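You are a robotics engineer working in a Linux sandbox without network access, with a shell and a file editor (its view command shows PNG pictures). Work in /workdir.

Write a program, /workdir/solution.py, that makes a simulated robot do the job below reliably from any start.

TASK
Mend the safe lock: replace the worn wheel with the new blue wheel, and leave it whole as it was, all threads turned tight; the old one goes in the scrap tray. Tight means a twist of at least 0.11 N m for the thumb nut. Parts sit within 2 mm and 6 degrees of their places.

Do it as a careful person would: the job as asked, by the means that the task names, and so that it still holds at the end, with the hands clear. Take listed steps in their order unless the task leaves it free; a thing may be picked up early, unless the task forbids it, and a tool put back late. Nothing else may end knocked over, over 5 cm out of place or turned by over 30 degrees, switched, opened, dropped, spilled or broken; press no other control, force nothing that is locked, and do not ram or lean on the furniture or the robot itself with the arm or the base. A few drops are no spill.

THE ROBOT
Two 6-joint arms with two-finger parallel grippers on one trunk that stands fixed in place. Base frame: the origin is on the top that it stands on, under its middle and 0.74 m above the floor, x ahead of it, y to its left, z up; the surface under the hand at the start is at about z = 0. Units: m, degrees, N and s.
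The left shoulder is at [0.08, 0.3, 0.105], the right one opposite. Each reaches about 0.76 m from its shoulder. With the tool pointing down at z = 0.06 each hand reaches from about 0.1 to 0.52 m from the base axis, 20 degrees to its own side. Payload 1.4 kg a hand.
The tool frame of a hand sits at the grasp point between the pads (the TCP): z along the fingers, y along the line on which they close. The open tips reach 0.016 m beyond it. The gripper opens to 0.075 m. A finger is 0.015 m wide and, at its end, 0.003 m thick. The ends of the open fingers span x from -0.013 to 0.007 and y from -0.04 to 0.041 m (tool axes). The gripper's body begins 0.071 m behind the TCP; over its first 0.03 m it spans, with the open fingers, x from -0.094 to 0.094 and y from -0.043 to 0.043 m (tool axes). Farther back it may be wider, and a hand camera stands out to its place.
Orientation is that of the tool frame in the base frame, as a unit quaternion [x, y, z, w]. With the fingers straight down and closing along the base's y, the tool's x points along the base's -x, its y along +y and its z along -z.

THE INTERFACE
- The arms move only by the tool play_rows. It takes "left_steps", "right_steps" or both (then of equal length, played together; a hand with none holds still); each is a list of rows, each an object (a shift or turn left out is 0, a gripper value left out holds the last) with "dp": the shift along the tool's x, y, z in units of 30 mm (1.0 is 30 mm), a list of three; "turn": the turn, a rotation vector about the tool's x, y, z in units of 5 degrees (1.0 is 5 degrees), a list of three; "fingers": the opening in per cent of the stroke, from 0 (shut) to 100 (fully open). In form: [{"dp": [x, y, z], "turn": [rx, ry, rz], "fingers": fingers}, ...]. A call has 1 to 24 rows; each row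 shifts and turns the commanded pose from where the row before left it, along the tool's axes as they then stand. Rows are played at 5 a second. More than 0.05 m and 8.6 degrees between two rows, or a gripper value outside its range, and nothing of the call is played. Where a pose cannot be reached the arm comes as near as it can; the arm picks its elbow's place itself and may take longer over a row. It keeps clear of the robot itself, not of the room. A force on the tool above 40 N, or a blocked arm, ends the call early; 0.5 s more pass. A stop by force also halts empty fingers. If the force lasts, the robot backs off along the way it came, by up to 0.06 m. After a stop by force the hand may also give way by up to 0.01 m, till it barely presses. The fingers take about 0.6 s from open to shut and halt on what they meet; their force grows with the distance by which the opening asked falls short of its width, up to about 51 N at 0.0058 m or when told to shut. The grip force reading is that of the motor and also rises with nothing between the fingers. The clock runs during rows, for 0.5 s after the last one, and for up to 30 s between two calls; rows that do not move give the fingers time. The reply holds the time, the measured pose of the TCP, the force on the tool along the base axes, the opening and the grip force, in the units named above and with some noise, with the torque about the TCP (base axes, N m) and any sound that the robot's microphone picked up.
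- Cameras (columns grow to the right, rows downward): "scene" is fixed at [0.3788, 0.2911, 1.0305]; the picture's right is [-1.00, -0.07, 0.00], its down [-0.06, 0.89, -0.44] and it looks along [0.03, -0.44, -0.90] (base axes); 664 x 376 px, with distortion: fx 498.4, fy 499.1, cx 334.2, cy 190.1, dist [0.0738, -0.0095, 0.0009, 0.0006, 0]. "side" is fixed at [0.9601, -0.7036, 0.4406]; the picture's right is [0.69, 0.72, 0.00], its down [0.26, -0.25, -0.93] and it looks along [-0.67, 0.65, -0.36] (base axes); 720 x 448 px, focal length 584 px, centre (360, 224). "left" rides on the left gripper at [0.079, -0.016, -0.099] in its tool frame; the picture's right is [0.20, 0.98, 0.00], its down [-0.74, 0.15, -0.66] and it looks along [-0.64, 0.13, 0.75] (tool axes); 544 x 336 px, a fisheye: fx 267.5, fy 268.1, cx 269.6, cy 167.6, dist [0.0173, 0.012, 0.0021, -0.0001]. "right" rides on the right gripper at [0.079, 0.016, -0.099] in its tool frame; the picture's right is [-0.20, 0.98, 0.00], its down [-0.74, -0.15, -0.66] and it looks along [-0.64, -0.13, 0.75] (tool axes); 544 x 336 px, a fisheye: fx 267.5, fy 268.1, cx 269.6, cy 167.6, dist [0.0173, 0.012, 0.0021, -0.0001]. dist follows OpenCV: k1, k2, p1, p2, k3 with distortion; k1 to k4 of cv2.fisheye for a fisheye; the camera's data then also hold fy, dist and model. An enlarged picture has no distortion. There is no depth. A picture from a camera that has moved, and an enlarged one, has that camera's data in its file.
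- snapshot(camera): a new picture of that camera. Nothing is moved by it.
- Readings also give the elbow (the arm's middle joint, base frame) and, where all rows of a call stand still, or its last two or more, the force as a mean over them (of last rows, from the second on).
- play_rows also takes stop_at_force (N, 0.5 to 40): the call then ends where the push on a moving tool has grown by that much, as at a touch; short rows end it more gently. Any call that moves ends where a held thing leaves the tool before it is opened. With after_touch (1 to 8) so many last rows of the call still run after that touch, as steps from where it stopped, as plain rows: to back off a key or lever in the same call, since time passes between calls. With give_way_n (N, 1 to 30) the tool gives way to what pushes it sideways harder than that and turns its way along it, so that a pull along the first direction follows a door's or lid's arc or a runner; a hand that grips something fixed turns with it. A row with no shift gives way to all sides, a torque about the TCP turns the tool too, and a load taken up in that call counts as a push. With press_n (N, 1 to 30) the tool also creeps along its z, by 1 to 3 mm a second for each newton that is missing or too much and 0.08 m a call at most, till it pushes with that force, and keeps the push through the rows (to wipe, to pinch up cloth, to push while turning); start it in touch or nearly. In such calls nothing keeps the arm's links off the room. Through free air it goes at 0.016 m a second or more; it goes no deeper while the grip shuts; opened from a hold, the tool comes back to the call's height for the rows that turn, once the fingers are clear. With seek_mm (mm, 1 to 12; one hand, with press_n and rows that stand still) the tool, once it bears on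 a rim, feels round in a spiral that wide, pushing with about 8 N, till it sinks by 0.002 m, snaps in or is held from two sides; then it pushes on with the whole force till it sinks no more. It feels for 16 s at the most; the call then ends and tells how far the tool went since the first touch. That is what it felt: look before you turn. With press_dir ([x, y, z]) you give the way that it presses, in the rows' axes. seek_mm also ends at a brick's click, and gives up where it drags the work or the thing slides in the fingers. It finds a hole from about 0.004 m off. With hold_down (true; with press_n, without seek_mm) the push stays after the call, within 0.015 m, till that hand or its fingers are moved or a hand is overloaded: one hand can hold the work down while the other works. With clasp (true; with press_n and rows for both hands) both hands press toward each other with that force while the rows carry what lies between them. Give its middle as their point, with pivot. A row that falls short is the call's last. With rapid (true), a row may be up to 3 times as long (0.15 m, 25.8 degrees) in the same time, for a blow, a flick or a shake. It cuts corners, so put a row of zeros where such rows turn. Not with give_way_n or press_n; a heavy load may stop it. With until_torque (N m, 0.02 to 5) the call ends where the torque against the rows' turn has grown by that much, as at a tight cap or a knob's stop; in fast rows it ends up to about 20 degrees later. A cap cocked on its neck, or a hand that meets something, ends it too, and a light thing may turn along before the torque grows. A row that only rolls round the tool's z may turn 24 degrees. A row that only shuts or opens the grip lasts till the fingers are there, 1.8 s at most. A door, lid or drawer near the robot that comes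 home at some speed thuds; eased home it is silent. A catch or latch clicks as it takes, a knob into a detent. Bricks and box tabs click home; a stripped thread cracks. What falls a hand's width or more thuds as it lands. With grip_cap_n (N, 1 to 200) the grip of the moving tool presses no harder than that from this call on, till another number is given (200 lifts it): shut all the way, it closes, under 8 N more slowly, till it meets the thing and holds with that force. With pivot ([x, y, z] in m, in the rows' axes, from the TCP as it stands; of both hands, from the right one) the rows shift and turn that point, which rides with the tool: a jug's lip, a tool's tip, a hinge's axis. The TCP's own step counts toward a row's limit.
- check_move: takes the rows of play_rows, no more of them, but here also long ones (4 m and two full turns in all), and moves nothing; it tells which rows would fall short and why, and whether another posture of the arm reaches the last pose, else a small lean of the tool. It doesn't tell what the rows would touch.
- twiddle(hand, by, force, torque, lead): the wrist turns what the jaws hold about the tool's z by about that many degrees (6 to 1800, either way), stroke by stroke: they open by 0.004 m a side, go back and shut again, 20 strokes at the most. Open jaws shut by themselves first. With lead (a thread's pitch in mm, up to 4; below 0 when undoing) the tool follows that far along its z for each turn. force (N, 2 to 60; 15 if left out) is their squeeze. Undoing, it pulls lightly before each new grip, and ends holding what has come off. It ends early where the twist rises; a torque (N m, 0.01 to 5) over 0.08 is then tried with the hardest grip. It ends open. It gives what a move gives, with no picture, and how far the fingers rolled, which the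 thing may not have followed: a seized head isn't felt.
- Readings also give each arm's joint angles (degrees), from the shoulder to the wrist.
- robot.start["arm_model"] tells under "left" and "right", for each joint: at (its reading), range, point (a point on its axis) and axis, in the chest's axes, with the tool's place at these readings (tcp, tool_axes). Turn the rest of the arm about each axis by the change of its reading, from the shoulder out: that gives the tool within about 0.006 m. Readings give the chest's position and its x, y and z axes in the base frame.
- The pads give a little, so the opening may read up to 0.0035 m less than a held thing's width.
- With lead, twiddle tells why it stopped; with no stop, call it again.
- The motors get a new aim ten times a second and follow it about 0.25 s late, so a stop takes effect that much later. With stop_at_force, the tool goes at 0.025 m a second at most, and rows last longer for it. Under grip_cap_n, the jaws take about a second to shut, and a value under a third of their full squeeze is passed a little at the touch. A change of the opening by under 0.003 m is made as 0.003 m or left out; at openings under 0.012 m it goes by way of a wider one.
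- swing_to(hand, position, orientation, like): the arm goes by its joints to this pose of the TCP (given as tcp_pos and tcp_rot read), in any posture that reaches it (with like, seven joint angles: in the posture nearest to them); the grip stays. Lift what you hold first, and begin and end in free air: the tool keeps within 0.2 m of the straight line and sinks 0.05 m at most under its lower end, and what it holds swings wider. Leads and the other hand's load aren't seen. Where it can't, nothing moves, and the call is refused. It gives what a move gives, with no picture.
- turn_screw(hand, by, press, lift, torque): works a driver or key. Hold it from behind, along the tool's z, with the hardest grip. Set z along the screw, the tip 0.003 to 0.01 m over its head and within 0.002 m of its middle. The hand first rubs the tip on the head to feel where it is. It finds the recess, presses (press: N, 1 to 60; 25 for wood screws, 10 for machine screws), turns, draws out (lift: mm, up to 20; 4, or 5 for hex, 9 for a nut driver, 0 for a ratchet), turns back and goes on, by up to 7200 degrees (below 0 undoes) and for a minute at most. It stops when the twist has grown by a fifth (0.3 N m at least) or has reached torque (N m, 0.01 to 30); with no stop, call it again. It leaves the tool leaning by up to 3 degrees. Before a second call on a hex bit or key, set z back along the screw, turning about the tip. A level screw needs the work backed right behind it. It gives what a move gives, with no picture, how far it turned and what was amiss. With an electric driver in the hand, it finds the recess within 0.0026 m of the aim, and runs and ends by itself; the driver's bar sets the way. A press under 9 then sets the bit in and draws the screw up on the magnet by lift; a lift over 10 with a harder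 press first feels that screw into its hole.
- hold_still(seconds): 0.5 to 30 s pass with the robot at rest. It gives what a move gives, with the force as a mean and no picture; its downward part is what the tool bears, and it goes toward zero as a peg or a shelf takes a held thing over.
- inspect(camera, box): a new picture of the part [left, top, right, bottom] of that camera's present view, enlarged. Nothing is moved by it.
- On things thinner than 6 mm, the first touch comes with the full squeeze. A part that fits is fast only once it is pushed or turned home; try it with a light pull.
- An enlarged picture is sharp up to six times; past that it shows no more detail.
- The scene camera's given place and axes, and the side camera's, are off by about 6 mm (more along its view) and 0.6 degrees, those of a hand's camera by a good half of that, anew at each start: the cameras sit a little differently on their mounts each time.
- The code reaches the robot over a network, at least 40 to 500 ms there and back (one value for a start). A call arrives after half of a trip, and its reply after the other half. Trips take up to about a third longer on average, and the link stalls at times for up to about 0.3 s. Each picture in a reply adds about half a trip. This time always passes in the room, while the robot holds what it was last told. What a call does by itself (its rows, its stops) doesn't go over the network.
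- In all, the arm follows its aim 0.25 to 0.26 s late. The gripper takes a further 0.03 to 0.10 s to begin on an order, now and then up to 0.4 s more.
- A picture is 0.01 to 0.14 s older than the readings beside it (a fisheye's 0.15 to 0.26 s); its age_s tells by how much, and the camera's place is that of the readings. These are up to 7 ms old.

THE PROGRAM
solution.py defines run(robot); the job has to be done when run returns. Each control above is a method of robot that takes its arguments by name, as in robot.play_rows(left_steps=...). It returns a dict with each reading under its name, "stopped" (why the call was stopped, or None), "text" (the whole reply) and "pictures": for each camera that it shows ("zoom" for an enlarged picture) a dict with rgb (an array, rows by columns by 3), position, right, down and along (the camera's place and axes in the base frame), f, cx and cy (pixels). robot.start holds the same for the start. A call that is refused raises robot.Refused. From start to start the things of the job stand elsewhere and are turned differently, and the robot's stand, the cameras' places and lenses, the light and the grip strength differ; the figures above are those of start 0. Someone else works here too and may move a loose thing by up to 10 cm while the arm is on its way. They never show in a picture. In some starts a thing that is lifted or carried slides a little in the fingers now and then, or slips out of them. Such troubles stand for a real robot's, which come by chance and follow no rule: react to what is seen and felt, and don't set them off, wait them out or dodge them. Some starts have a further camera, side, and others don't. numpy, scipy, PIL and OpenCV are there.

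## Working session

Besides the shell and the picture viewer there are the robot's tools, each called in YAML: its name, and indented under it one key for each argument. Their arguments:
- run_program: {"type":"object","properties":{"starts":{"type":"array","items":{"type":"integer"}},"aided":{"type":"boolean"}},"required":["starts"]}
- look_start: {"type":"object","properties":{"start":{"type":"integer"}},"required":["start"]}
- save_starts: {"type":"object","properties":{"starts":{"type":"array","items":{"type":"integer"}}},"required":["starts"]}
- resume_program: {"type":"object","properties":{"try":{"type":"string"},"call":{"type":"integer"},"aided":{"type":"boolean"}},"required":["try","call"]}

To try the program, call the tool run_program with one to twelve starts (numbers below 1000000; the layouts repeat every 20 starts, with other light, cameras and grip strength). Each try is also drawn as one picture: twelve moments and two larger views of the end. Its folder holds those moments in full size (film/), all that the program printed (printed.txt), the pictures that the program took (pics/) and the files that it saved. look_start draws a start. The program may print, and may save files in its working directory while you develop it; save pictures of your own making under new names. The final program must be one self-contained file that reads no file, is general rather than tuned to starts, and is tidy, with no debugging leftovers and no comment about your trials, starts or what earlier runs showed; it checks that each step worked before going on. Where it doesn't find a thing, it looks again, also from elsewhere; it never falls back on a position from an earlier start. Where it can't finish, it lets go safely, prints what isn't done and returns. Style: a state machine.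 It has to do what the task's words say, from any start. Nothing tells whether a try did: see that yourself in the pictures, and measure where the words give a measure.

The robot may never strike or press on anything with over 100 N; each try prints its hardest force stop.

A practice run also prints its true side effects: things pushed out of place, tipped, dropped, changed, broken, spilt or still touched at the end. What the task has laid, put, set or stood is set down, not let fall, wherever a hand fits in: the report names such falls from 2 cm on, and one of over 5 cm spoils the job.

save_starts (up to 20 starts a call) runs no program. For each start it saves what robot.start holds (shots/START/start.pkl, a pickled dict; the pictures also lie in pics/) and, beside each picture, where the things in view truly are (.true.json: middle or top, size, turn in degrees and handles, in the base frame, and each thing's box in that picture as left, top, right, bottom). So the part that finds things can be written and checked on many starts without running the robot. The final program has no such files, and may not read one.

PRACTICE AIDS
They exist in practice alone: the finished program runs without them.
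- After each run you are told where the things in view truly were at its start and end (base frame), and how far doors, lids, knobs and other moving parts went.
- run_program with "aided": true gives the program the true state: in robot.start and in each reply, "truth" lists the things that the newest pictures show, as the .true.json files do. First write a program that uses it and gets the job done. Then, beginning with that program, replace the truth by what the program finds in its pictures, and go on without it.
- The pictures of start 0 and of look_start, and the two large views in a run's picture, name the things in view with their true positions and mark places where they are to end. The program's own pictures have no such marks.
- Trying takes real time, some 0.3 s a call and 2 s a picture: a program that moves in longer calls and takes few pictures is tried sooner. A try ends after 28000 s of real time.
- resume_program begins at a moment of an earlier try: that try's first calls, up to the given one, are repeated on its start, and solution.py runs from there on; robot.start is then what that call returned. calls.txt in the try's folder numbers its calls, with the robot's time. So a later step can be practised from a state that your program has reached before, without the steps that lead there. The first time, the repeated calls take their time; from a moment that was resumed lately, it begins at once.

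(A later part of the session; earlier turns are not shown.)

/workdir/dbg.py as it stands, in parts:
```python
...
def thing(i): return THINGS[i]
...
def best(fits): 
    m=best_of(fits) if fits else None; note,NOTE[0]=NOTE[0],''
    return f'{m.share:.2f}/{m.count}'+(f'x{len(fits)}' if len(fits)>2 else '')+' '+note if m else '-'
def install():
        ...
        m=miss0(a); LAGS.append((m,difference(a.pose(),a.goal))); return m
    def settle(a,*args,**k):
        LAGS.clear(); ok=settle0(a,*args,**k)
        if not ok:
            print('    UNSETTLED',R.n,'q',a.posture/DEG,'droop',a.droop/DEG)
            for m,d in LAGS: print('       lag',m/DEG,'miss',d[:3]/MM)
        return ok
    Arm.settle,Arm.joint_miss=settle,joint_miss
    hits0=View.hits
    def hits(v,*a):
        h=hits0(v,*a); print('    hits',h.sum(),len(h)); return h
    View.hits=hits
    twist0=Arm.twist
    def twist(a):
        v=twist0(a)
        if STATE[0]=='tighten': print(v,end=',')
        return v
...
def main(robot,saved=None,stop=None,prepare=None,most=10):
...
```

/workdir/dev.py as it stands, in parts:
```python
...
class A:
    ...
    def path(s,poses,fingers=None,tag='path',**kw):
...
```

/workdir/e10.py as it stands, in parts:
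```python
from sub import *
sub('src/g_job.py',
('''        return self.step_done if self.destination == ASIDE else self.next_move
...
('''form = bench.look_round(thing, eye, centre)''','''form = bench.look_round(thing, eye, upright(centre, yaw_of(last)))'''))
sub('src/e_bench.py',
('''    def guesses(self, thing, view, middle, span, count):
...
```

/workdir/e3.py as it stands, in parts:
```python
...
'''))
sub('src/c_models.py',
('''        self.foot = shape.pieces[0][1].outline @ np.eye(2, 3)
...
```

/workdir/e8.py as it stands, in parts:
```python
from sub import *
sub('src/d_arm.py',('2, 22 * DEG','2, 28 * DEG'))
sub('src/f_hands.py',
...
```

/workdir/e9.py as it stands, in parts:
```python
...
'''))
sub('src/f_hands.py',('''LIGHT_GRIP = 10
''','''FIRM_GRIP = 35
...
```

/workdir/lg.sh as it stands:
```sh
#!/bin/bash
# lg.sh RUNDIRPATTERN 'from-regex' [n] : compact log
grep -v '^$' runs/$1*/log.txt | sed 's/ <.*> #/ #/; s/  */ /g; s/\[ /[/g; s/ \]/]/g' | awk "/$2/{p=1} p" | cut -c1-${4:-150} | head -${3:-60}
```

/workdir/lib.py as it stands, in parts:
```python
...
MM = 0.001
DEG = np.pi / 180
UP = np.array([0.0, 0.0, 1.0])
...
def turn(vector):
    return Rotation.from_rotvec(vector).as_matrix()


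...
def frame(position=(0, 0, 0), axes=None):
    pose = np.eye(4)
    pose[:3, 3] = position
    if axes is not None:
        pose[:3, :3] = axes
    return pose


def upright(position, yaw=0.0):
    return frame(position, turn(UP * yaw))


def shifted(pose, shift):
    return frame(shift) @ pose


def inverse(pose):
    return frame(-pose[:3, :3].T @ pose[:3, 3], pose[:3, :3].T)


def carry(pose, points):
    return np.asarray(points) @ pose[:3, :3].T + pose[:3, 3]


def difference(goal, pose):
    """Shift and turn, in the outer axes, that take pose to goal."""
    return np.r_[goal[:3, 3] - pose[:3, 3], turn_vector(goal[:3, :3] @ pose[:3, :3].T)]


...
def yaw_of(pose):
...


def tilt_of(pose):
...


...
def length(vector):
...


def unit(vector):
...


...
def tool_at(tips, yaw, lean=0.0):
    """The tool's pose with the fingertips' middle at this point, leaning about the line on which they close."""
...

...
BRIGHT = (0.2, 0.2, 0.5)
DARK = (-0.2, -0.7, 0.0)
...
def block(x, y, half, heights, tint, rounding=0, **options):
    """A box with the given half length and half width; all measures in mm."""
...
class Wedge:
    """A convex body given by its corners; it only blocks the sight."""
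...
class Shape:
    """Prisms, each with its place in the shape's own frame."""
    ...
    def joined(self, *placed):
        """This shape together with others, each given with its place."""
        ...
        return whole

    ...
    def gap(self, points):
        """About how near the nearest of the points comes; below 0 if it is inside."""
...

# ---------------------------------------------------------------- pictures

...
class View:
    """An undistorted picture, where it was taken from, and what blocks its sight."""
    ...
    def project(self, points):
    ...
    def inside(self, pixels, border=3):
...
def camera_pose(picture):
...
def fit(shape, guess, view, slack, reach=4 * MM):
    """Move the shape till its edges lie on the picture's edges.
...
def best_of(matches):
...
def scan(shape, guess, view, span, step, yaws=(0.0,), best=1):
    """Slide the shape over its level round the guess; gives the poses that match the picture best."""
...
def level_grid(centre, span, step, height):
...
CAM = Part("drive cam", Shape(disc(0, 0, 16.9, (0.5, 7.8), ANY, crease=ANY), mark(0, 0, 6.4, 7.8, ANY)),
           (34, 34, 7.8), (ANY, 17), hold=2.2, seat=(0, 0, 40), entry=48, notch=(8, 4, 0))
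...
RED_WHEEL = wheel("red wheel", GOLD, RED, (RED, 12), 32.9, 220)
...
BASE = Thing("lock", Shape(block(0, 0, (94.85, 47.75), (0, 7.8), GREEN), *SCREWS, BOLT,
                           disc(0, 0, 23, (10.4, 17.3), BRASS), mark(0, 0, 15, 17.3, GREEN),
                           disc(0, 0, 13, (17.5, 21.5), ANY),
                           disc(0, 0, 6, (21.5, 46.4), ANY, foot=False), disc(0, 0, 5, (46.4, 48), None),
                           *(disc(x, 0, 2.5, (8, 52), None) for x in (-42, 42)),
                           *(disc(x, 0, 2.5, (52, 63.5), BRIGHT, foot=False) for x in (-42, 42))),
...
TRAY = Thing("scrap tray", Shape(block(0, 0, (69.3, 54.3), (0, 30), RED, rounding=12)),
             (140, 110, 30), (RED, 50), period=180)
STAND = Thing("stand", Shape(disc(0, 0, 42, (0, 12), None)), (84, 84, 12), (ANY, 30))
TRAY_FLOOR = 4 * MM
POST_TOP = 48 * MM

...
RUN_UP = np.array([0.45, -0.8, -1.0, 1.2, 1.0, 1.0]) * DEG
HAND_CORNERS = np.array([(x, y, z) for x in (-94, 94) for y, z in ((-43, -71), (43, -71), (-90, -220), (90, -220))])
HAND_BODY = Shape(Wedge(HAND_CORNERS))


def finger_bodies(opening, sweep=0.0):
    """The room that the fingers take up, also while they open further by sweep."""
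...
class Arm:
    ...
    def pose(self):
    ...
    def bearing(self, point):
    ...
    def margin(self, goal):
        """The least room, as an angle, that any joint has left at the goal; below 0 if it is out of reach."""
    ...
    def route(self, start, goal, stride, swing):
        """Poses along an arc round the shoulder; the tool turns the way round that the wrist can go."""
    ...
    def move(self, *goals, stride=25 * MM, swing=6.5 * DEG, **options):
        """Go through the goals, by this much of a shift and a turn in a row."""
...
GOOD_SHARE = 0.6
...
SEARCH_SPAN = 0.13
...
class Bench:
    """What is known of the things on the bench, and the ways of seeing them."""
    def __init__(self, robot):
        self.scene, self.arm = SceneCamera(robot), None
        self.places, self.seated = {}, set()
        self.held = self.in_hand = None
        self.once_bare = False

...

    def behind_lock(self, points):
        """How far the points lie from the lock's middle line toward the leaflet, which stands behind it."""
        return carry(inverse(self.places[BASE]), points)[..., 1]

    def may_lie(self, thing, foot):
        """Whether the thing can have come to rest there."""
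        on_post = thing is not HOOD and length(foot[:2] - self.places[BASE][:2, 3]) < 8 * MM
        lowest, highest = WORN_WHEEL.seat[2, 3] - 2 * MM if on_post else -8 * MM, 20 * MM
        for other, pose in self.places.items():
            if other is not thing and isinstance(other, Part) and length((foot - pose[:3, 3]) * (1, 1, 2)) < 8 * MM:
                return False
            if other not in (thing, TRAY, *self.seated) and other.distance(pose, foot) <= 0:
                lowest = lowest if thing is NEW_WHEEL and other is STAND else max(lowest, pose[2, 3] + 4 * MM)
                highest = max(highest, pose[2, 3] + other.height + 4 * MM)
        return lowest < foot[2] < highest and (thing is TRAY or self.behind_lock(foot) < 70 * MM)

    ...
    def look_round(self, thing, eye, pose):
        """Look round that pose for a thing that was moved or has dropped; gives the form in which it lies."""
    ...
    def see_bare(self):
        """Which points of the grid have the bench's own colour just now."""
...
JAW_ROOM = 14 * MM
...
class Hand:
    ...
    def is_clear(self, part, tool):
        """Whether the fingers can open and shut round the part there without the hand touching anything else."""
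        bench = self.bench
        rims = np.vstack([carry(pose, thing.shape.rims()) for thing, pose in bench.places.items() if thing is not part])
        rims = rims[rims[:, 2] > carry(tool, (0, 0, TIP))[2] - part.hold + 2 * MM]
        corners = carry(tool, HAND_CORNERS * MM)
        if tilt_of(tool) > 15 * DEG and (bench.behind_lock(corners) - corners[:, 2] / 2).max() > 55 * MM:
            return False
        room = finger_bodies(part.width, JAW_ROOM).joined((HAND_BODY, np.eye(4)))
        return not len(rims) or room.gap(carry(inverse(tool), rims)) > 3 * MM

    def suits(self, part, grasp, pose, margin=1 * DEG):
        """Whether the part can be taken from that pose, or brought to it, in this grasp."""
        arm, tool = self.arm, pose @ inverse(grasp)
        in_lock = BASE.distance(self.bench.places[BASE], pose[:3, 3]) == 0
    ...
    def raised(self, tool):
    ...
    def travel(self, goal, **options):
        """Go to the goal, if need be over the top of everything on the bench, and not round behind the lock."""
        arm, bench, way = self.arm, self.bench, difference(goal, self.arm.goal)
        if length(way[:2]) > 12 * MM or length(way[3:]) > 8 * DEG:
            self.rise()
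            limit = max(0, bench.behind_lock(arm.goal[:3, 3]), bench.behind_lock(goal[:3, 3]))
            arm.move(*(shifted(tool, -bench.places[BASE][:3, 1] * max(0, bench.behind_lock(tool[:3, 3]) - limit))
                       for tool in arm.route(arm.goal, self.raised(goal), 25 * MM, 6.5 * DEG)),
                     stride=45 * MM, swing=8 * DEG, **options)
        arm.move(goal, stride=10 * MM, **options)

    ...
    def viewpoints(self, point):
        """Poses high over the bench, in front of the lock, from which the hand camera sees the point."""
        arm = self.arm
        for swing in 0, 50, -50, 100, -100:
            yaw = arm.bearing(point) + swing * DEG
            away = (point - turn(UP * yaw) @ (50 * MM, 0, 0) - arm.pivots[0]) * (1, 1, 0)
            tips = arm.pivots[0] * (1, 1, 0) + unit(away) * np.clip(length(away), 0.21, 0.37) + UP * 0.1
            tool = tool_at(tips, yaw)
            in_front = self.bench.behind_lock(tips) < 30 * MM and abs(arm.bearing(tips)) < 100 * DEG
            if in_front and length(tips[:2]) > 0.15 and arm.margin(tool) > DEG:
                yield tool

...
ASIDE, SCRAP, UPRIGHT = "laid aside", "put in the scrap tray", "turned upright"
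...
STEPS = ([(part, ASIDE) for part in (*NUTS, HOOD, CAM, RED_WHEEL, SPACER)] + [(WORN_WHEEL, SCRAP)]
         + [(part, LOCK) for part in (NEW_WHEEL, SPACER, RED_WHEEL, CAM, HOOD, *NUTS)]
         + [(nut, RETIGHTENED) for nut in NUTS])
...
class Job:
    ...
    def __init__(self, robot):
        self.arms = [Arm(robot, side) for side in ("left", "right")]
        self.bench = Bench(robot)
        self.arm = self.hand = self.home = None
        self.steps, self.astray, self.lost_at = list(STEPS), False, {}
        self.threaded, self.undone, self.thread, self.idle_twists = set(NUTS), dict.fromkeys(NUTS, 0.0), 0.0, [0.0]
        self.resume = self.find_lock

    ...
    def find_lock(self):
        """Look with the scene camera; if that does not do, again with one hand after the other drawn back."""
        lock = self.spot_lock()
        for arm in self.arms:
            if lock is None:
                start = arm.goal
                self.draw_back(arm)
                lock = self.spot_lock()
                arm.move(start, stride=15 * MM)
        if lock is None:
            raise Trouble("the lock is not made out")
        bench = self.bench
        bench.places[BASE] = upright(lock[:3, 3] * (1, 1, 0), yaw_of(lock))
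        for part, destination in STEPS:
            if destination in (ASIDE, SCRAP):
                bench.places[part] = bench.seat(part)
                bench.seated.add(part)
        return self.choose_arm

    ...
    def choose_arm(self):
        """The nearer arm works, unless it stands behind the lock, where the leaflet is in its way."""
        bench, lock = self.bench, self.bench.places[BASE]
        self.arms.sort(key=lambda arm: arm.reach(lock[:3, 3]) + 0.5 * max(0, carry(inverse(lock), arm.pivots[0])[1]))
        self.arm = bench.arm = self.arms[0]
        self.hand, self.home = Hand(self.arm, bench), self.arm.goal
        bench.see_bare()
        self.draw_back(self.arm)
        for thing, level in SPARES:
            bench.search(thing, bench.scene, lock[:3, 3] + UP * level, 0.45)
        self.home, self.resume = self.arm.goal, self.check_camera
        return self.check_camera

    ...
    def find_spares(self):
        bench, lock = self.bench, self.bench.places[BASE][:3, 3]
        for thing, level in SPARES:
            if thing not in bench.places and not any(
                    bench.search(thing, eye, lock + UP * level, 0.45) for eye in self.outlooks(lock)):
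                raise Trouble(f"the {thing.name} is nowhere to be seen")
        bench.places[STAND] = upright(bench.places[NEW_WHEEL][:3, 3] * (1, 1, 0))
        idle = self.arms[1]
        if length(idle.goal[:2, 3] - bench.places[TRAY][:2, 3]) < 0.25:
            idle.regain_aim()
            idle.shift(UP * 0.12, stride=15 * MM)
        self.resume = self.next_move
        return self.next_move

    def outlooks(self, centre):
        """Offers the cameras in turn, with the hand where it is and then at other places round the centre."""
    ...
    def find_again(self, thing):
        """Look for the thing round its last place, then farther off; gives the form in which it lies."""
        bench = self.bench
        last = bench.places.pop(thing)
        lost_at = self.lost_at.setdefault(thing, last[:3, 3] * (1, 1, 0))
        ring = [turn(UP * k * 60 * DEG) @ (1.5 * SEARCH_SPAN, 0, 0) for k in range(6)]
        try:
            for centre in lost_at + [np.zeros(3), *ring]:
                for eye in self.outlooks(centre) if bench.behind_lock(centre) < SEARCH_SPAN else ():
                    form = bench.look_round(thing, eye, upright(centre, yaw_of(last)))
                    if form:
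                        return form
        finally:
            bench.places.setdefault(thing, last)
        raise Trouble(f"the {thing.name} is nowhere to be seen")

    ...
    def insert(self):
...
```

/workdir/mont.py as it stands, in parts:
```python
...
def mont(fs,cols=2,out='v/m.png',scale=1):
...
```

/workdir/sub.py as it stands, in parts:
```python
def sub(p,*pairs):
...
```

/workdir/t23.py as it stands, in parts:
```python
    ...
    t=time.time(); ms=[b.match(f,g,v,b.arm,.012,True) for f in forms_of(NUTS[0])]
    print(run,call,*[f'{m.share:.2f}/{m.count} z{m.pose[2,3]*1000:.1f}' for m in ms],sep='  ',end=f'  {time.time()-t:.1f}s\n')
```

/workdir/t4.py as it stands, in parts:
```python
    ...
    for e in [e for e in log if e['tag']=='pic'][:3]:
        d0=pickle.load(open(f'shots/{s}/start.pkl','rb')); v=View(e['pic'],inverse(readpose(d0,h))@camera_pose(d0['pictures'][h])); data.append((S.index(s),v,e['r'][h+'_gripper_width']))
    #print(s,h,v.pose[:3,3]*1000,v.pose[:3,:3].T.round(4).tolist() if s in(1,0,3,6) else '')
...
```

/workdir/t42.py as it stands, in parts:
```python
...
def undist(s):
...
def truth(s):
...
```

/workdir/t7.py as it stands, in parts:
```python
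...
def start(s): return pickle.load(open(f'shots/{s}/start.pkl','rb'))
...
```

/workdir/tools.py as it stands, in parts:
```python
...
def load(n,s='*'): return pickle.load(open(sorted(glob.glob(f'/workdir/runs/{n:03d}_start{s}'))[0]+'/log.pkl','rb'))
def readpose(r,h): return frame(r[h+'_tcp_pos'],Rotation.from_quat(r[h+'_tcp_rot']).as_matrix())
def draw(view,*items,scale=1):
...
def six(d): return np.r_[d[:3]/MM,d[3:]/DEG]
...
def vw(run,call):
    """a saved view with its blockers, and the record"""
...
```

View /workdir/v/m.png

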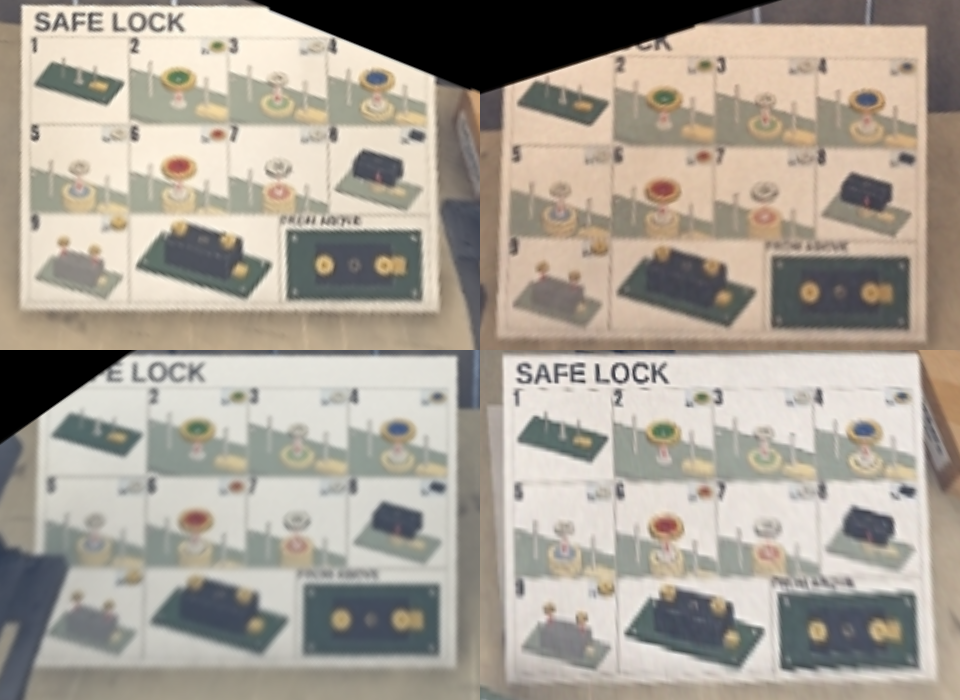

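```bash
cd /workdir; cat > t43.py <<'E'
import time
from t42 import *
SL=frame(axes=turn((np.arctan(2),0,0)))
LEAF=Shape().joined((Shape(block(0,148.5,(210,148.5),(0,0),BRIGHT),block(124,46.5,(68.5,35.5),(0,0),DARK)),SL))
for s in sorted(int(d.split('/')[1]) for d in glob.glob('shots/*')):
    p=undist(s); v=View(p,camera_pose(p)); L,K=truth(s); L=L@frame((0,-.0965,0)); t=time.time()
    lock=fit(CLOSED_LOCK.shape,scan(CLOSED_LOCK.shape,K,v,.025,.002)[0],v,(10,10,10,1,1,3)).pose; sight=lock[:3,3]-v.pose[:3,3]; lock=upright(lock[:3,3]-sight*lock[2,3]/sight[2],yaw_of(lock))
    poses=scan(LEAF,lock@frame((0,.17,0)),v,.18,8*MM,np.arange(-30,31,3)*DEG,best=4)
    ms=[fit(LEAF,q,v,(15,15,1,.5,.5,5),16*MM) for q in poses]; m=best_of(ms)
    e=difference(inverse(lock)@m.pose,inverse(K)@L)
    print(s,f'{m.share:.2f}/{m.count}',six(e)[[0,1,2,5]],ms.index(m) if 0 else '', [f'{x.share:.2f}/{x.count}' for x in ms if length((x.pose-m.pose)[:3,3])>.02],f'{time.time()-t:.1f}')
E
python3 t43.py
```

```text
0 0.49/284 [18.2 18.3 -0.2  0.9]  ['0.33/198', '0.32/199', '0.29/177'] 1.4
1 0.87/478 [-0.8  3.   0.4 -0.5]  ['0.37/221', '0.24/150'] 1.4
2 0.82/354 [4.2 6.4 0.3 0.4]  ['0.21/112', '0.27/144', '0.12/62'] 1.3
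3 0.76/443 [2.  4.2 0.5 0.3]  ['0.39/215', '0.31/181'] 1.3
4 0.92/360 [-0.2  2.5  0.3  0.4]  ['0.15/75', '0.44/167', '0.41/154'] 1.3
5 0.93/389 [-1.3  2.1 -0.7 -0.4]  ['0.19/101', '0.45/182', '0.29/132'] 1.3
6 0.74/458 [ 0.3  0.6 -0.6  0.7]  ['0.56/347', '0.30/187', '0.28/174'] 1.3
7 0.72/392 [0.2 3.  0.4 0.2]  ['0.40/203', '0.18/112', '0.44/226'] 1.3
8 0.78/312 [ 1.3 -0.5 -0.8 -0.1]  ['0.13/66', '0.14/72', '0.18/103'] 1.3
9 0.85/465 [ 0.5  2.2 -0.2 -0.4]  ['0.33/201', '0.40/206'] 1.3
10 0.96/591 [-1.8  0.9  3.  -0.4]  ['0.54/300', '0.38/235', '0.28/169'] 1.3
11 0.70/414 [-0.1  3.7  0.1 -0.7]  ['0.44/214', '0.37/227'] 1.4
12 0.85/509 [-2.4  0.3  2.6 -0.3]  ['0.39/221', '0.35/209', '0.39/242'] 1.3
13 0.82/480 [-1.   0.5  3.2 -0.4]  ['0.55/331', '0.45/245', '0.33/184'] 1.3
14 0.67/412 [ 0.8  2.9 -0.1 -0.2]  ['0.29/177', '0.35/216', '0.29/178'] 1.3
15 0.58/358 [ 6.1 16.5  0.4  0.5]  ['0.37/229', '0.40/245', '0.33/202'] 1.3
16 0.80/488 [ 0.2 -0.  -0.2  0.9]  ['0.38/221', '0.38/235', '0.43/241'] 1.3
17 1.00/419 [ 0.2  1.7  0.7 -0.3]  ['0.35/196', '0.33/207', '0.39/163'] 1.3
18 0.80/403 [ 0.8  2.6 -1.1  0.5]  ['0.48/239', '0.34/150', '0.23/127'] 1.3
19 0.84/442 [-1.1  2.6 -1.5 -0.1]  ['0.42/218', '0.40/197', '0.43/230'] 1.3
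20 0.94/455 [ 0.5 -1.3 -0.8 -0. ]  ['0.18/84', '0.43/194', '0.17/86'] 1.3
21 0.62/373 [-0.4  1.5 -0.1  0. ]  ['0.37/201', '0.37/204'] 1.3
22 0.79/410 [0.2 3.9 0.3 0.3]  ['0.14/66', '0.47/235', '0.33/148'] 1.3
23 0.77/443 [ 0.4  3.6 -0.8  0.1]  ['0.40/216', '0.34/189', '0.23/112'] 1.2
24 0.84/341 [-0.9  1.7 -0.3  0.4]  ['0.14/69', '0.15/74', '0.40/158'] 1.3
26 0.72/442 [-0.5  1.2  0.3  0.2]  ['0.35/219', '0.33/203', '0.27/164'] 1.3
27 0.75/419 [-1.4  2.1 -0.   0.4]  ['0.37/214', '0.29/147', '0.34/202'] 1.2
28 0.80/360 [ 0.7  2.4 -0.1 -0.1]  ['0.26/135', '0.43/191', '0.16/82'] 1.3
29 0.96/592 [-1.2 -0.5  2.9 -0.3]  ['0.52/296', '0.36/221'] 1.3
30 0.93/549 [-0.4 -0.7  3.6 -0.7]  ['0.39/230', '0.39/211', '0.39/218'] 1.3
35 0.75/464 [ 1.   0.4 -0.2  0.7]  ['0.34/209', '0.40/246', '0.32/199'] 1.3
36 0.73/449 [ 0.2 -0.4 -0.7  0.3]  ['0.36/224', '0.59/367', '0.39/233'] 1.3
40 1.00/448 [ 1.   2.6 -0.1 -0.1]  ['0.31/147', '0.47/189'] 1.3
46 0.89/438 [ 1.5 -0.2  0.5  0. ]  ['0.48/212', '0.17/80', '0.27/146'] 1.2
55 0.53/288 [ 3.6 20.  -0.   0.7]  ['0.37/226', '0.36/213', '0.37/188'] 1.3
56 0.66/356 [ 2.1 -1.6  0.1  0.6]  ['0.36/189', '0.22/119', '0.38/172'] 1.2
60 0.99/422 [0.2 0.3 0.1 0.1]  ['0.29/139', '0.47/182', '0.34/160'] 1.2
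66 1.00/467 [-0.1 -0.7 -1.5 -0. ]  ['0.32/169', '0.41/209', '0.41/207'] 1.2
75 0.90/424 [ 0.3 -1.9 -0.4  0.7]  ['0.25/138', '0.22/116', '0.16/72'] 1.2
76 0.60/368 [ 1.9 22.4 -0.   0.1]  ['0.33/207', '0.38/233', '0.31/189'] 1.2
```

```bash
cd /workdir; python3 - <<'E'
s=open('t43.py').read()
s=s.replace("ms=[fit(LEAF,q,v,(15,15,1,.5,.5,5),16*MM) for q in poses]","ms=[fit(LEAF,q@frame((0,back*MM,0)),v,(15,15,1,.5,.5,5),10*MM) for q in poses for back in (-24,-12,0,12)]")
s=s.replace("best=4","best=2").replace("[f'{x.share:.2f}/{x.count}' for x in ms if length((x.pose-m.pose)[:3,3])>.02]","max([x.share for x in ms if length((x.pose-m.pose)[:3,3])>.012]).round(2) if 0 else round(max([x.share for x in ms if length((x.pose-m.pose)[:3,3])>.012]),2)")
open('t43.py','w').write(s)
E
python3 t43.py | awk '{printf "%s | ", $0; if(NR%2==0) print ""}' | sed 's/  */ /g'
```

```text
0 0.72/431 [ 2.1 -1.6 -0.4 0.3] 0.52 1.5 | 1 0.87/480 [-0.8 3. 0.4 -0.5] 0.49 1.4 | 
2 0.82/354 [4.2 6.4 0.4 0.4] 0.21 1.4 | 3 0.76/443 [2. 4.2 0.5 0.3] 0.34 1.5 | 
4 0.92/360 [-0.2 2.5 0.3 0.4] 0.17 1.5 | 5 0.93/389 [-1.3 2.1 -0.7 -0.4] 0.36 1.5 | 
6 0.97/598 [0.6 0.4 0.2 0.4] 0.56 1.6 | 7 0.73/393 [0.2 3. 0.4 0.2] 0.4 1.5 | 
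8 0.14/73 [ 55.8 -68.9 -0. -7.2] 0.12 1.5 | 9 0.85/465 [ 0.5 2.2 -0.2 -0.4] 0.33 1.5 | 
10 0.96/591 [-1.8 0.9 3. -0.4] 0.69 1.5 | 11 0.70/414 [-0.1 3.7 0.1 -0.7] 0.51 1.5 | 
12 0.72/433 [-2.9 0.9 -0.3 -0.4] 0.57 1.5 | 13 0.82/480 [-1. 0.5 3.2 -0.4] 0.56 1.5 | 
14 0.67/412 [ 0.8 2.9 -0. -0.2] 0.28 1.6 | 15 0.68/419 [-0.2 -2.7 -0.5 0.5] 0.58 1.6 | 
16 0.89/536 [-0.8 -0.2 1.6 0.6] 0.47 1.6 | 17 1.00/419 [ 0.2 1.7 0.7 -0.3] 0.35 1.5 | 
18 0.80/403 [ 0.8 2.6 -1.1 0.5] 0.48 1.5 | 19 0.84/442 [-1.1 2.6 -1.5 -0.1] 0.43 1.5 | 
20 0.94/455 [ 0.5 -1.3 -0.8 -0. ] 0.26 1.6 | 21 0.80/473 [-1.6 -0.1 3.8 -0.6] 0.26 1.6 | 
22 0.79/410 [0.2 3.9 0.4 0.3] 0.16 1.6 | 23 0.77/443 [ 0.4 3.6 -0.8 0.1] 0.57 1.5 | 
24 0.84/341 [-0.9 1.7 -0.3 0.4] 0.15 1.5 | 26 0.79/490 [2.2 1.9 0.6 0.1] 0.39 1.6 | 
27 0.75/419 [-1.4 2.1 -0. 0.4] 0.51 1.5 | 28 0.80/360 [ 0.7 2.4 -0.1 -0.1] 0.32 1.5 | 
29 0.96/592 [-1.2 -0.5 2.9 -0.3] 0.69 1.5 | 30 0.93/549 [-0.4 -0.7 3.6 -0.7] 0.66 1.4 | 
35 0.78/480 [ 1. 0.4 -0.3 0.7] 0.53 1.5 | 36 0.97/601 [-0.4 -0.5 1.8 0.3] 0.43 1.5 | 
40 1.00/448 [ 1. 2.6 -0. -0.1] 0.31 1.5 | 46 0.89/438 [ 1.5 -0.2 0.5 0. ] 0.49 1.4 | 
55 0.78/449 [-0.6 -3. -0.4 0.6] 0.53 1.5 | 56 0.66/356 [ 2.1 -1.6 0.1 0.6] 0.55 1.4 | 
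60 0.99/422 [0.2 0.3 0.1 0.1] 0.29 1.5 | 66 1.00/479 [ 0.1 -0.6 -1.8 -0. ] 0.32 1.5 | 
75 0.90/424 [ 0.3 -1.9 -0.4 0.7] 0.33 1.5 | 76 0.65/402 [ 3.7 -2.7 -0.8 0.3] 0.6 1.5 | 
```

```bash
cd /workdir; cat > t44.py <<'E'
from tools import *
import sys
ims=[]
for s in range(20):
    st=pickle.load(open(f'shots/{s}/start.pkl','rb'))
    if 'side' not in st['pictures']: continue
    p=st['pictures']['side']; v=View(p,camera_pose(p))
    for h in('left','right'):
        T=readpose(st,h); c=v.project(carry(T,(0,0,-.11))); d=carry(inverse(v.pose),T[:3,3])[2]
        side=abs(unit(T[:3,3]-v.pose[:3,3])@T[:3,1])
        if side>.85 and v.inside(v.project(carry(T,(0,0,-.24)))) and v.inside(c,60):
            k=4*d/.7; im=cv2.warpAffine(p['rgb'],np.array([[k,0,250-k*c[0]*.6],[0,k,250-k*c[1]*.6]])*[.6,.6,1],(500,500),flags=cv2.INTER_CUBIC)
            for x in range(-150,151,50):
                for z in range(0,-301,-50):
                    q=(v.project(carry(T,np.array([x,0,z])*MM))-c)*k*.6+250; cv2.circle(im,tuple(q.astype(int).tolist()),3,(255,0,0) if x<0 else (0,255,0) if x==0 else (0,0,255),-1)
            cv2.putText(im,f'{s}{h} {side:.2f}',(5,20),0,.7,(255,255,0),2); ims.append((side,im))
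print(len(ims)); mont([i for _,i in sorted(ims,key=lambda x:-x[0])[:3]],3)
E
rm -f v/m.png; python3 t44.py
```

```text
12
```

View /workdir/v/m.png

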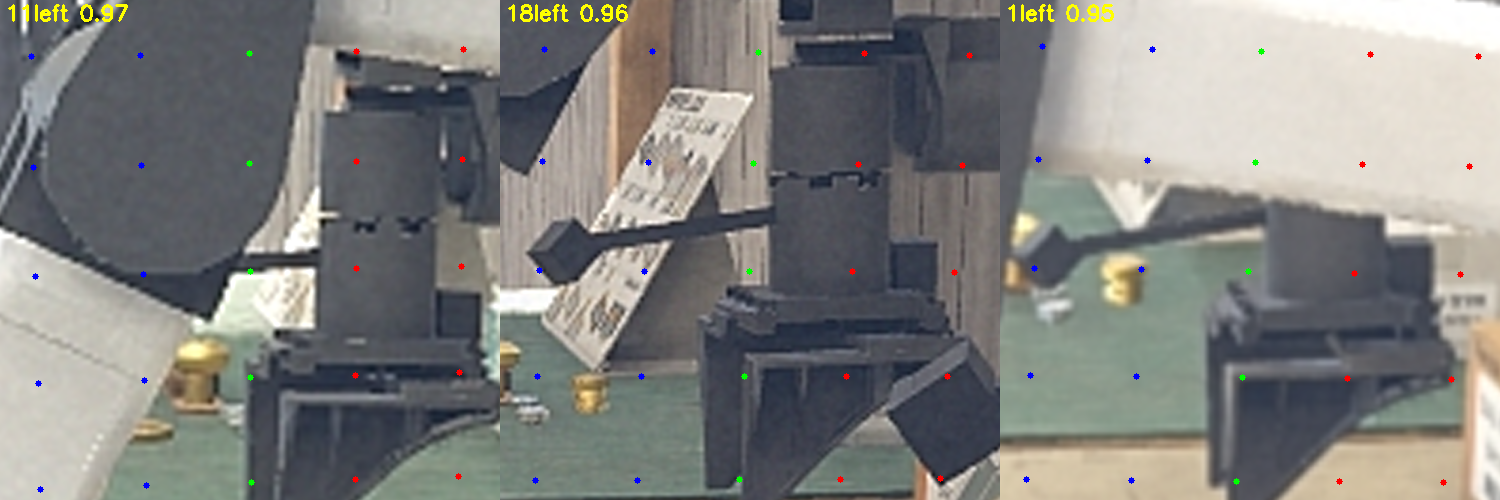

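```bash
cd /workdir; cat > e11.py <<'E'
from sub import sub,between
sub('src/c_models.py',('''TRAY_FLOOR = 4 * MM
''','''LEAFLET_PRINT = Shape(block(0, 148.5, (210, 148.5), (0, 0), BRIGHT), block(124, 46.5, (68.5, 35.5), (0, 0), DARK))
LEAFLET = Shape().joined((LEAFLET_PRINT, frame(axes=turn((np.arctan(2), 0, 0)))))
LEAFLET_WIDTH = 420 * MM
TRAY_FLOOR = 4 * MM
'''))
sub('src/d_arm.py',('''HAND_CORNERS = np.array([(x, y, z) for x in (-94, 94) for y, z in ((-43, -71), (43, -71), (-90, -220), (90, -220))])
HAND_BODY = Shape(Wedge(HAND_CORNERS))
''','''HAND_BODY = Shape(Wedge([(x, side * y, z) for x in (-94, 94) for side in (-1, 1) for y, z in ((43, -71), (90, -220))]))
# The outermost points of the fingers, the camera and the wrist's motor, whichever way the wrist is rolled.
HAND_OUTLINE = np.r_[[(x, side * y, z) for side in (-1, 1)
                      for x, y, z in ((0, 38, 16), (0, 50, -52), (-50, 50, -52), (-100, 45, -52), (105, 30, -95))],
                     turn(UP * np.arange(16)[:, None] * 22.5 * DEG) @ (100, 0, 0) + (-44, 0, -150)] * MM
'''))
sub('src/e_bench.py',('''        self.held = self.in_hand = None
''','''        self.held = self.in_hand = self.leaflet = None
'''),
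('''    def behind_lock(self, points):
        """How far the points lie from the lock's middle line toward the leaflet, which stands behind it."""
        return carry(inverse(self.places[BASE]), points)[..., 1]
''','''    def find_leaflet(self, eye):
        """Look for the leaflet, which leans back somewhere behind the lock; its frame lies in the middle of its foot."""
        guess = self.places[BASE] @ frame((0, 0.17, 0))
        view = self.view(eye, np.vstack([level_grid(guess[:3, 3], 0.3, 0.3, z) for z in (0, 0.26)]).reshape(-1, 3))
        poses = scan(LEAFLET, guess, view, 0.18, 8 * MM, np.arange(-30, 31, 3) * DEG, best=4)
        match = best_of(fit(LEAFLET, pose @ frame((0, back * MM, 0)), view, (15, 15, 1, 0.5, 0.5, 5), 10 * MM)
                        for pose in poses for back in (-24, -12, 0, 12))
        seen = match.share > GOOD_SHARE and match.count > 200
        self.leaflet = match.pose if seen else self.leaflet
        return seen

    def room_to_leaflet(self, points):
        """How far the nearest of the points is in front of the leaflet or beside it."""
        x, y, z = carry(inverse(self.leaflet), points).T
        return np.maximum(z / 2 - y, abs(x) - LEAFLET_WIDTH / 2).min()
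'''),
('''(thing is TRAY or self.behind_lock(foot) < 70 * MM)''','''self.room_to_leaflet(foot) > 0'''))
sub('src/f_hands.py',('''        corners = carry(tool, HAND_CORNERS * MM)
        if tilt_of(tool) > 15 * DEG and (bench.behind_lock(corners) - corners[:, 2] / 2).max() > 55 * MM:
            return False
        room = finger_bodies(part.width, JAW_ROOM).joined((HAND_BODY, np.eye(4)))
        return not len(rims) or room.gap(carry(inverse(tool), rims)) > 3 * MM
''','''        room = finger_bodies(part.width, JAW_ROOM).joined((HAND_BODY, np.eye(4)))
        return self.room_to_leaflet(tool) > 12 * MM and (not len(rims) or room.gap(carry(inverse(tool), rims)) > 3 * MM)

    def room_to_leaflet(self, tool):
        return self.bench.room_to_leaflet(carry(tool, HAND_OUTLINE))
'''),
('''over the top of everything on the bench, and not round behind the lock."""
        arm, bench, way = self.arm, self.bench, difference(goal, self.arm.goal)
''','''over the top of everything on the bench, and well in front of the leaflet."""
        arm, way = self.arm, difference(goal, self.arm.goal)
'''),
('''            limit = max(0, bench.behind_lock(arm.goal[:3, 3]), bench.behind_lock(goal[:3, 3]))
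            arm.move(*(shifted(tool, -bench.places[BASE][:3, 1] * max(0, bench.behind_lock(tool[:3, 3]) - limit))
                       for tool in arm.route(arm.goal, self.raised(goal), 25 * MM, 6.5 * DEG)),
                     stride=45 * MM, swing=8 * DEG, **options)
''','''            route = arm.route(arm.goal, self.raised(goal), 25 * MM, 6.5 * DEG)
            least = min(50 * MM, self.room_to_leaflet(arm.goal), self.room_to_leaflet(route[-1]))
            for k in range(len(route) - 1):
                while self.room_to_leaflet(route[k]) < least:
                    route[k] = shifted(route[k], -self.bench.leaflet[:3, 1] * 4 * MM)
            arm.move(*route, stride=45 * MM, swing=8 * DEG, **options)
'''),
('''over the bench, in front of the lock, from''','''over the bench, clear of the leaflet, from'''),
('''            in_front = self.bench.behind_lock(tips) < 30 * MM and abs(arm.bearing(tips)) < 100 * DEG
            if in_front and length''','''            in_front = carry(inverse(self.bench.places[BASE]), tips)[1] < 70 * MM and abs(arm.bearing(tips)) < 100 * DEG
            if in_front and self.room_to_leaflet(tool) > 25 * MM and length'''))
sub('src/g_job.py',('''        for part, destination in STEPS:
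            if destination in (ASIDE, SCRAP):
''','''        bench.leaflet = bench.places[BASE] @ frame((0, BASE.width / 2 + 10 * MM, 0))
        for part, destination in STEPS:
            if destination in (ASIDE, SCRAP):
'''),
('''        bench.see_bare()
        self.draw_back''','''        bench.see_bare()
        self.leaflet_seen = bench.find_leaflet(bench.scene)
        self.draw_back'''),
('''        bench.places[STAND] = upright''','''        self.leaflet_seen = self.leaflet_seen or any(map(bench.find_leaflet, self.outlooks(lock)))
        bench.places[STAND] = upright'''),
('''self.steps, self.astray, self.lost_at = list(STEPS), False, {}''','''self.steps, self.astray, self.lost_at, self.leaflet_seen = list(STEPS), False, {}, False'''),
('''if bench.behind_lock(centre) < SEARCH_SPAN else ()''','''if bench.room_to_leaflet(centre) > -SEARCH_SPAN / 2 else ()'''))
E
python3 e11.py && ./build.sh && grep -n 'behind_lock\|HAND_CORNERS' lib.py; cat > t45.py <<'E'
import dbg,pickle
from lib import *
job,name,_=pickle.load(open('runs/044_start101/st/505.pkl','rb')); a=job.arm
for lean in (0,6,12,20,30,40,45):
    r=max(r for r in range(300,700,5) if all(a.margin(tool_at(a.pivots[0]*(1,1,0)+(r*MM,0,z),0,lean*DEG))>2*DEG for z in(.004,.02)))
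    r2=max(r for r in range(300,700,5) if a.margin(tool_at(a.pivots[0]*(1,1,0)+(r*MM,0,.09),0,lean*DEG))>0)
    print(lean,r,r2)
E
python3 t45.py
```

```text
0 425 365
6 460 415
12 490 455
20 525 495
30 575 545
40 620 595
45 645 620
```

```bash
cd /workdir
python3 - <<'E'
s=open('dbg.py').read()
s=s.replace("    hits0=View.hits","""    leaf0=Bench.find_leaflet
    def leaf(b,eye):
        n0=len(FITS); ok=leaf0(b,eye); d=inverse(b.places[BASE])@b.leaflet; print('    leaflet',ok,best(FITS[n0:]),d[:2,3]/MM,round(yaw_of(d)/DEG,1)); return ok
    Bench.find_leaflet=leaf
    hits0=View.hits""")
open('dbg.py','w').write(s)
E
cat > solution.py <<'E'
import sys; sys.path.insert(0,'/workdir'); import dbg
from lib import *
def run(robot):
    def prepare(job,R):
        b=job.bench; b.leaflet=b.places[BASE]@frame((0,.058,0)); job.leaflet_seen=b.find_leaflet(b.scene)
    dbg.main(robot,saved='/workdir/runs/044_start101/st/505.pkl',prepare=prepare,stop=lambda job,name: job.part is CAM,most=4)
E
```

```text
(no output)
```

resume_program:
  try: "044_start101"
  call: 505
  aided: true

```text
start 101: the program ran to its end; ended at 2376 s after 691 calls; force stops 0; side effects: none; picture: runs/045_start101/film.png
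truly, at the start (base frame, m): blue wheel middle [0.25, 0.3, 0.016], turned -90.0 degrees; lock hood middle [0.3, 0.08, 0.03], turned -90.0 degrees; thumb nut middle [0.3, 0.122, 0.058], turned -90.0 degrees; thumb nut middle [0.3, 0.038, 0.058], turned -90.0 degrees; scrap top [0.27, -0.22, 0.004], turned -90.0 degrees; scrap tray middle [0.27, -0.22, 0.015], turned -90.0 degrees; leaflet middle [0.554, -0.043, 0.133], turned -80.0 degrees; relocker box middle [0.66, -0.42, 0.035], turned -90.0 degrees; dial ring box middle [0.66, 0.56, 0.055], turned -89.0 degrees
truly, at the end (base frame, m): green wheel middle [0.3, 0.08, 0.014], turned -90.0 degrees; blue wheel middle [0.3, 0.08, 0.025], turned -90.0 degrees; wheel spacer middle [0.3, 0.081, 0.031], turned -90.0 degrees; red wheel middle [0.385, -0.093, 0.004], turned -88.0 degrees; drive cam middle [0.298, 0.214, 0.004], turned -90.0 degrees; lock hood middle [0.17, -0.006, 0.022], turned -90.0 degrees; thumb nut middle [0.215, 0.14, 0.007], turned -2.0 degrees; thumb nut middle [0.189, 0.087, 0.007], turned -3.0 degrees; worn wheel middle [0.261, -0.202, 0.008], turned -68.0 degrees; scrap top [0.27, -0.22, 0.004], turned -90.0 degrees; scrap tray middle [0.27, -0.22, 0.015], turned -90.0 degrees; leaflet middle [0.554, -0.043, 0.133], turned -80.0 degrees; relocker box middle [0.66, -0.42, 0.035], turned -90.0 degrees
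TROUBLE: the red wheel is nowhere to be seen (call 641)
TROUBLE: the red wheel is nowhere to be seen (call 781)
TROUBLE: the red wheel is nowhere to be seen (call 918)
TROUBLE: the red wheel is nowhere to be seen (call 1057)
TROUBLE: the red wheel is nowhere to be seen (call 1195)
END t 2372.5 calls 1195
```

```bash
cd /workdir; ./lg.sh 045_start101 '.' 14 200; ls runs/045_start101/vw | sort -n | head -20 | tr '\n' ' '; sed -n '/^def vw/,$p' tools.py; cat t21.py
```

```text
 leaflet False 0.59/363x16 [0. 58.] 0.0
[find_part red wheel] t=856 call=507 cpu=3
TROUBLE: the red wheel is nowhere to be seen (call 641)
[recover red wheel] t=1162 call=641 cpu=120
[find_part red wheel] t=1169 call=644 cpu=120
 see red wheel Arm False 0.56/31x4 [281.3 79. 25.4] #693
 see red wheel Arm False 0.38/26x4 [289.9 93.9 24.6] #699
 see red wheel Arm False 0.49/38x4 [291. 86.3 26.8] #700
TROUBLE: the red wheel is nowhere to be seen (call 781)
[recover red wheel] t=1469 call=781 cpu=232
[find_part red wheel] t=1476 call=784 cpu=232
TROUBLE: the red wheel is nowhere to be seen (call 918)
[recover red wheel] t=1775 call=918 cpu=344
[find_part red wheel] t=1782 call=921 cpu=344
507.pkl 509.pkl 510.pkl 514.pkl 515.pkl 519.pkl 520.pkl 524.pkl 525.pkl 530.pkl 531.pkl 536.pkl 537.pkl 539.pkl 540.pkl 542.pkl 543.pkl 545.pkl 546.pkl 550.pkl def vw(run,call):
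    """a saved view with its blockers, and the record"""
    d=pickle.load(open(glob.glob(f'/workdir/runs/{run}*/vw/{call}.pkl')[0],'rb'))
    bl=[(t.shape,p) for t,p in d['places'].items() if t not in d['subjects'] and t not in (STAND,TRAY)]
    if d['hand']:
        d['tool']=tool=d['pose']@inverse(d['mount']); bl.append((finger_bodies(d['opening']),tool))
        if d['held'] and d['held'] not in d['subjects']: bl.append((d['held'].shape,tool@d['in_hand']))
    return View(dict(rgb=cv2.imdecode(d['jpg'],1),f=d['f'],cx=d['centre'][0]+.5,cy=d['centre'][1]+.5),d['pose'],bl),d
import dbg,time,sys
from tools import *
def go(run,call,th,centre=None):
    v,d=vw(run,call)
    b=Bench.__new__(Bench); b.arm=object() if d['hand'] else None; b.places=dict(d['places']); b.seated=d['seated']-{th}; eye=b.arm if d['hand'] else 1
    last=b.places.pop(th,None); centre=last[:3,3]*(1,1,0) if centre is None else np.array(centre)
    b.view=lambda *a:v; out=[]
    def rec(thing,pose,*a,**k): out.append(f'{thing.name[-4:]} {(pose[:3,3]*1000).round()} t{tilt_of(pose)/DEG:.0f}'); return False
    b.recognise=rec
    t=time.time(); b.look_round(th,eye,centre)
    print(run,call,'hand' if d['hand'] else 'scene',[np.round(np.array(t['centre'])*1000) for t in d['truth'] if 'centre' in t and th.name.split()[-1] in t['name'] and (' wheel' not in th.name or th.name==t['name'])][:1],*out[:3],f'{time.time()-t:.0f}s',sep=' | ')
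if __name__=='__main__':
    go('028',478,SPACER); go('028',657,NUTS[0])
    for c in (149,160,167): go('030_start56',c,NUTS[0])
    for c in (211,219,227,254,260): go('033',c,NUTS[0],(.377,.367,0))
    for run,th in (('030_start46',NEW_WHEEL),('030_start35',HOOD)):
        c=min(int(f.split('/')[-1][:-4]) for f in glob.glob(f'runs/{run}/vw/*.pkl') if pickle.load(open(f,'rb'))['state']=='find_part'); go(run,c,th)
```

```bash
cd /workdir; cat > t46.py <<'E'
import dbg,time,sys
from tools import *
for call in (507,509,510,514,515,519,520):
    v,d=vw('045',call)
    b=Bench.__new__(Bench); b.arm=object() if d['hand'] else None; b.places=dict(d['places']); b.seated=d['seated']; eye=b.arm if d['hand'] else 1
    b.places.pop(RED_WHEEL,None); b.view=lambda *a:v; out=[]; b.leaflet=b.places[BASE]@upright((.140,.159,0),10*DEG)
    if call==507:
        cv2.imwrite('v/m.png',draw(v,(LEAFLET,b.leaflet))[...,::-1]); continue
    def rec(thing,pose,*a,**k): out.append(f'{thing.name[-4:]} {(pose[:3,3]*1000).round()} t{tilt_of(pose)/DEG:.0f}'); return False
    b.recognise=rec; b.look_round(RED_WHEEL,eye,upright((.294,-.064,0),-np.pi/2)); print(call,d['hand'],out)
E
rm -f v/m.png; python3 t46.py
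```

```text
509 True ['heel [377. -98.   1.] t0', 'heel [377. -98.   1.] t0', 'heel [377. -98.   1.] t0', 'heel [377. -98.   1.] t0', 'heel [377. -98.   1.] t0', 'heel [377. -97.   1.] t0']
510 False []
514 True ['heel [382. -94.  -3.] t1', 'heel [382. -94.  -3.] t1', 'heel [382. -94.  -3.] t1', 'heel [382. -94.  -2.] t1', 'heel [381. -94.  -2.] t1', 'heel [381. -94.  -2.] t1']
515 False ['heel [378. -92.  -1.] t0']
519 True ['heel [378. -95.   2.] t0', 'heel [378. -94.   2.] t0', 'heel [378. -94.   2.] t0', 'heel [380. -98.  -1.] t10', 'heel [378. -95.   3.] t11']
520 False ['heel [379. -92.  -3.] t0', 'heel [379. -92.  -3.] t0']
```

View /workdir/v/m.png

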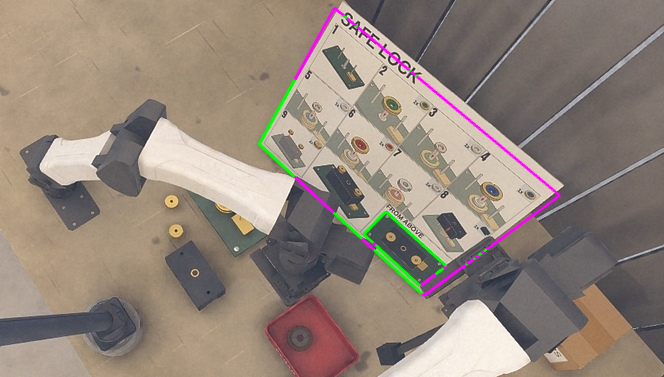

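```bash
cd /workdir; cat > t47.py <<'E'
from t42 import *
SL=frame(axes=turn((np.arctan(2),0,0))); R=[]
for s in sorted(int(d.split('/')[1]) for d in glob.glob('shots/*')):
    p=undist(s); v=View(p,camera_pose(p)); L,K=truth(s); L=L@frame((0,-.0965,0))
    m=best_of(fit(LEAFLET,L@frame((x*MM,b*MM,0),turn((t*DEG,0,0))),v,(15,15,10,4,1,3),8*MM) for b in(-12,0,12) for x in(-8,8) for t in(0,3))
    e=six(difference(inverse(L)@m.pose,np.eye(4)))
    if m.share>.85 and m.count>450: R.append(e); print(s,f'{m.share:.2f}/{m.count}',e)
print(np.mean(R,0),np.std(R,0))
E
python3 t47.py
```

```text
1 0.88/482 [-9.5  8.5  0.4 -0.  -0.2 -0.3]
3 0.89/509 [ 5.9 -5.3 19.1 -4.6  0.2 -0.1]
9 0.92/493 [ -6.6 -22.5  11.   -5.4   0.2  -0.4]
10 0.96/594 [-7.3  1.7  7.6 -4.1 -0.6 -0.6]
19 0.91/470 [14.3 -3.3  4.  -5.2 -1.2 -0.2]
20 0.94/456 [ 1.7 -8.6 -1.9 -3.9 -0.  -0.6]
23 0.89/504 [ 1.2 -7.2 11.3 -4.4 -0.2  0.5]
29 0.96/593 [ -1.2 -21.6   6.8  -4.8  -0.8  -0.5]
55 0.87/497 [ -7.9  -6.  -13.1  -2.1   0.3   0.6]
66 1.00/467 [-13.3   9.2  -1.6  -2.7   0.5   0.5]
[-2.3 -5.5  4.4 -3.7 -0.2 -0.1] [ 7.9 10.2  8.5  1.6  0.5  0.5]
```

```bash
cd /workdir; cat > t48.py <<'E'
from t42 import *
D=[]
for s in (0,1,3,6,9,10,12,13,15,16,19,20,23,26,29,30,35,36,46,55,56,66,76):
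    p=undist(s); L,K=truth(s); D.append((View(p,camera_pose(p)),L@frame((0,-.0965,0))))
for th,l in (63.2,297),(63.2,305),(65,297),(65,292),(67,288),(67,297),(69,297),(70,282):
    k=l/297; S=Shape().joined((Shape(block(0,l/2,(210,l/2),(0,0),BRIGHT),block(124,46.5*k,(68.5,35.5*k),(0,0),DARK)),frame(axes=turn((th*DEG,0,0)))))
    ms=[best_of(fit(S,L@frame((x*MM,b*MM,0)),v,(15,15,4,.4,.4,2),10*MM) for b in(-12,0,12) for x in(-8,8)) for v,L in D]
    print(th,l,np.mean([m.share for m in ms]).round(3),np.min([m.share for m in ms]).round(2),np.mean([six(difference(inverse(L)@m.pose,np.eye(4))) for m,(v,L) in zip(ms,D)],0))
E
python3 t48.py
```

```text
63.2 297 0.821 0.69 [ 0.5 -4.  -0.2 -1.4 -0.3  0. ]
63.2 305 0.91 0.65 [ 0.3 -3.8 -0.  -1.7 -0.2 -0. ]
65 297 0.73 0.44 [ 0.3 -2.3 -3.6 -1.  -0.2  0.1]
65 292 0.736 0.48 [-0.3 -0.8 -4.  -1.1 -0.2  0.1]
67 288 0.647 0.47 [ 0.3 -2.6 -2.5 -0.9 -0.1  0.1]
67 297 0.667 0.46 [ 0.2 -2.1 -3.9 -0.5 -0.1  0.1]
69 297 0.626 0.44 [ 0.3 -1.8 -1.7 -1.  -0.2  0. ]
70 282 0.617 0.48 [ 0.5 -1.6 -5.   0.1  0.   0.1]
```

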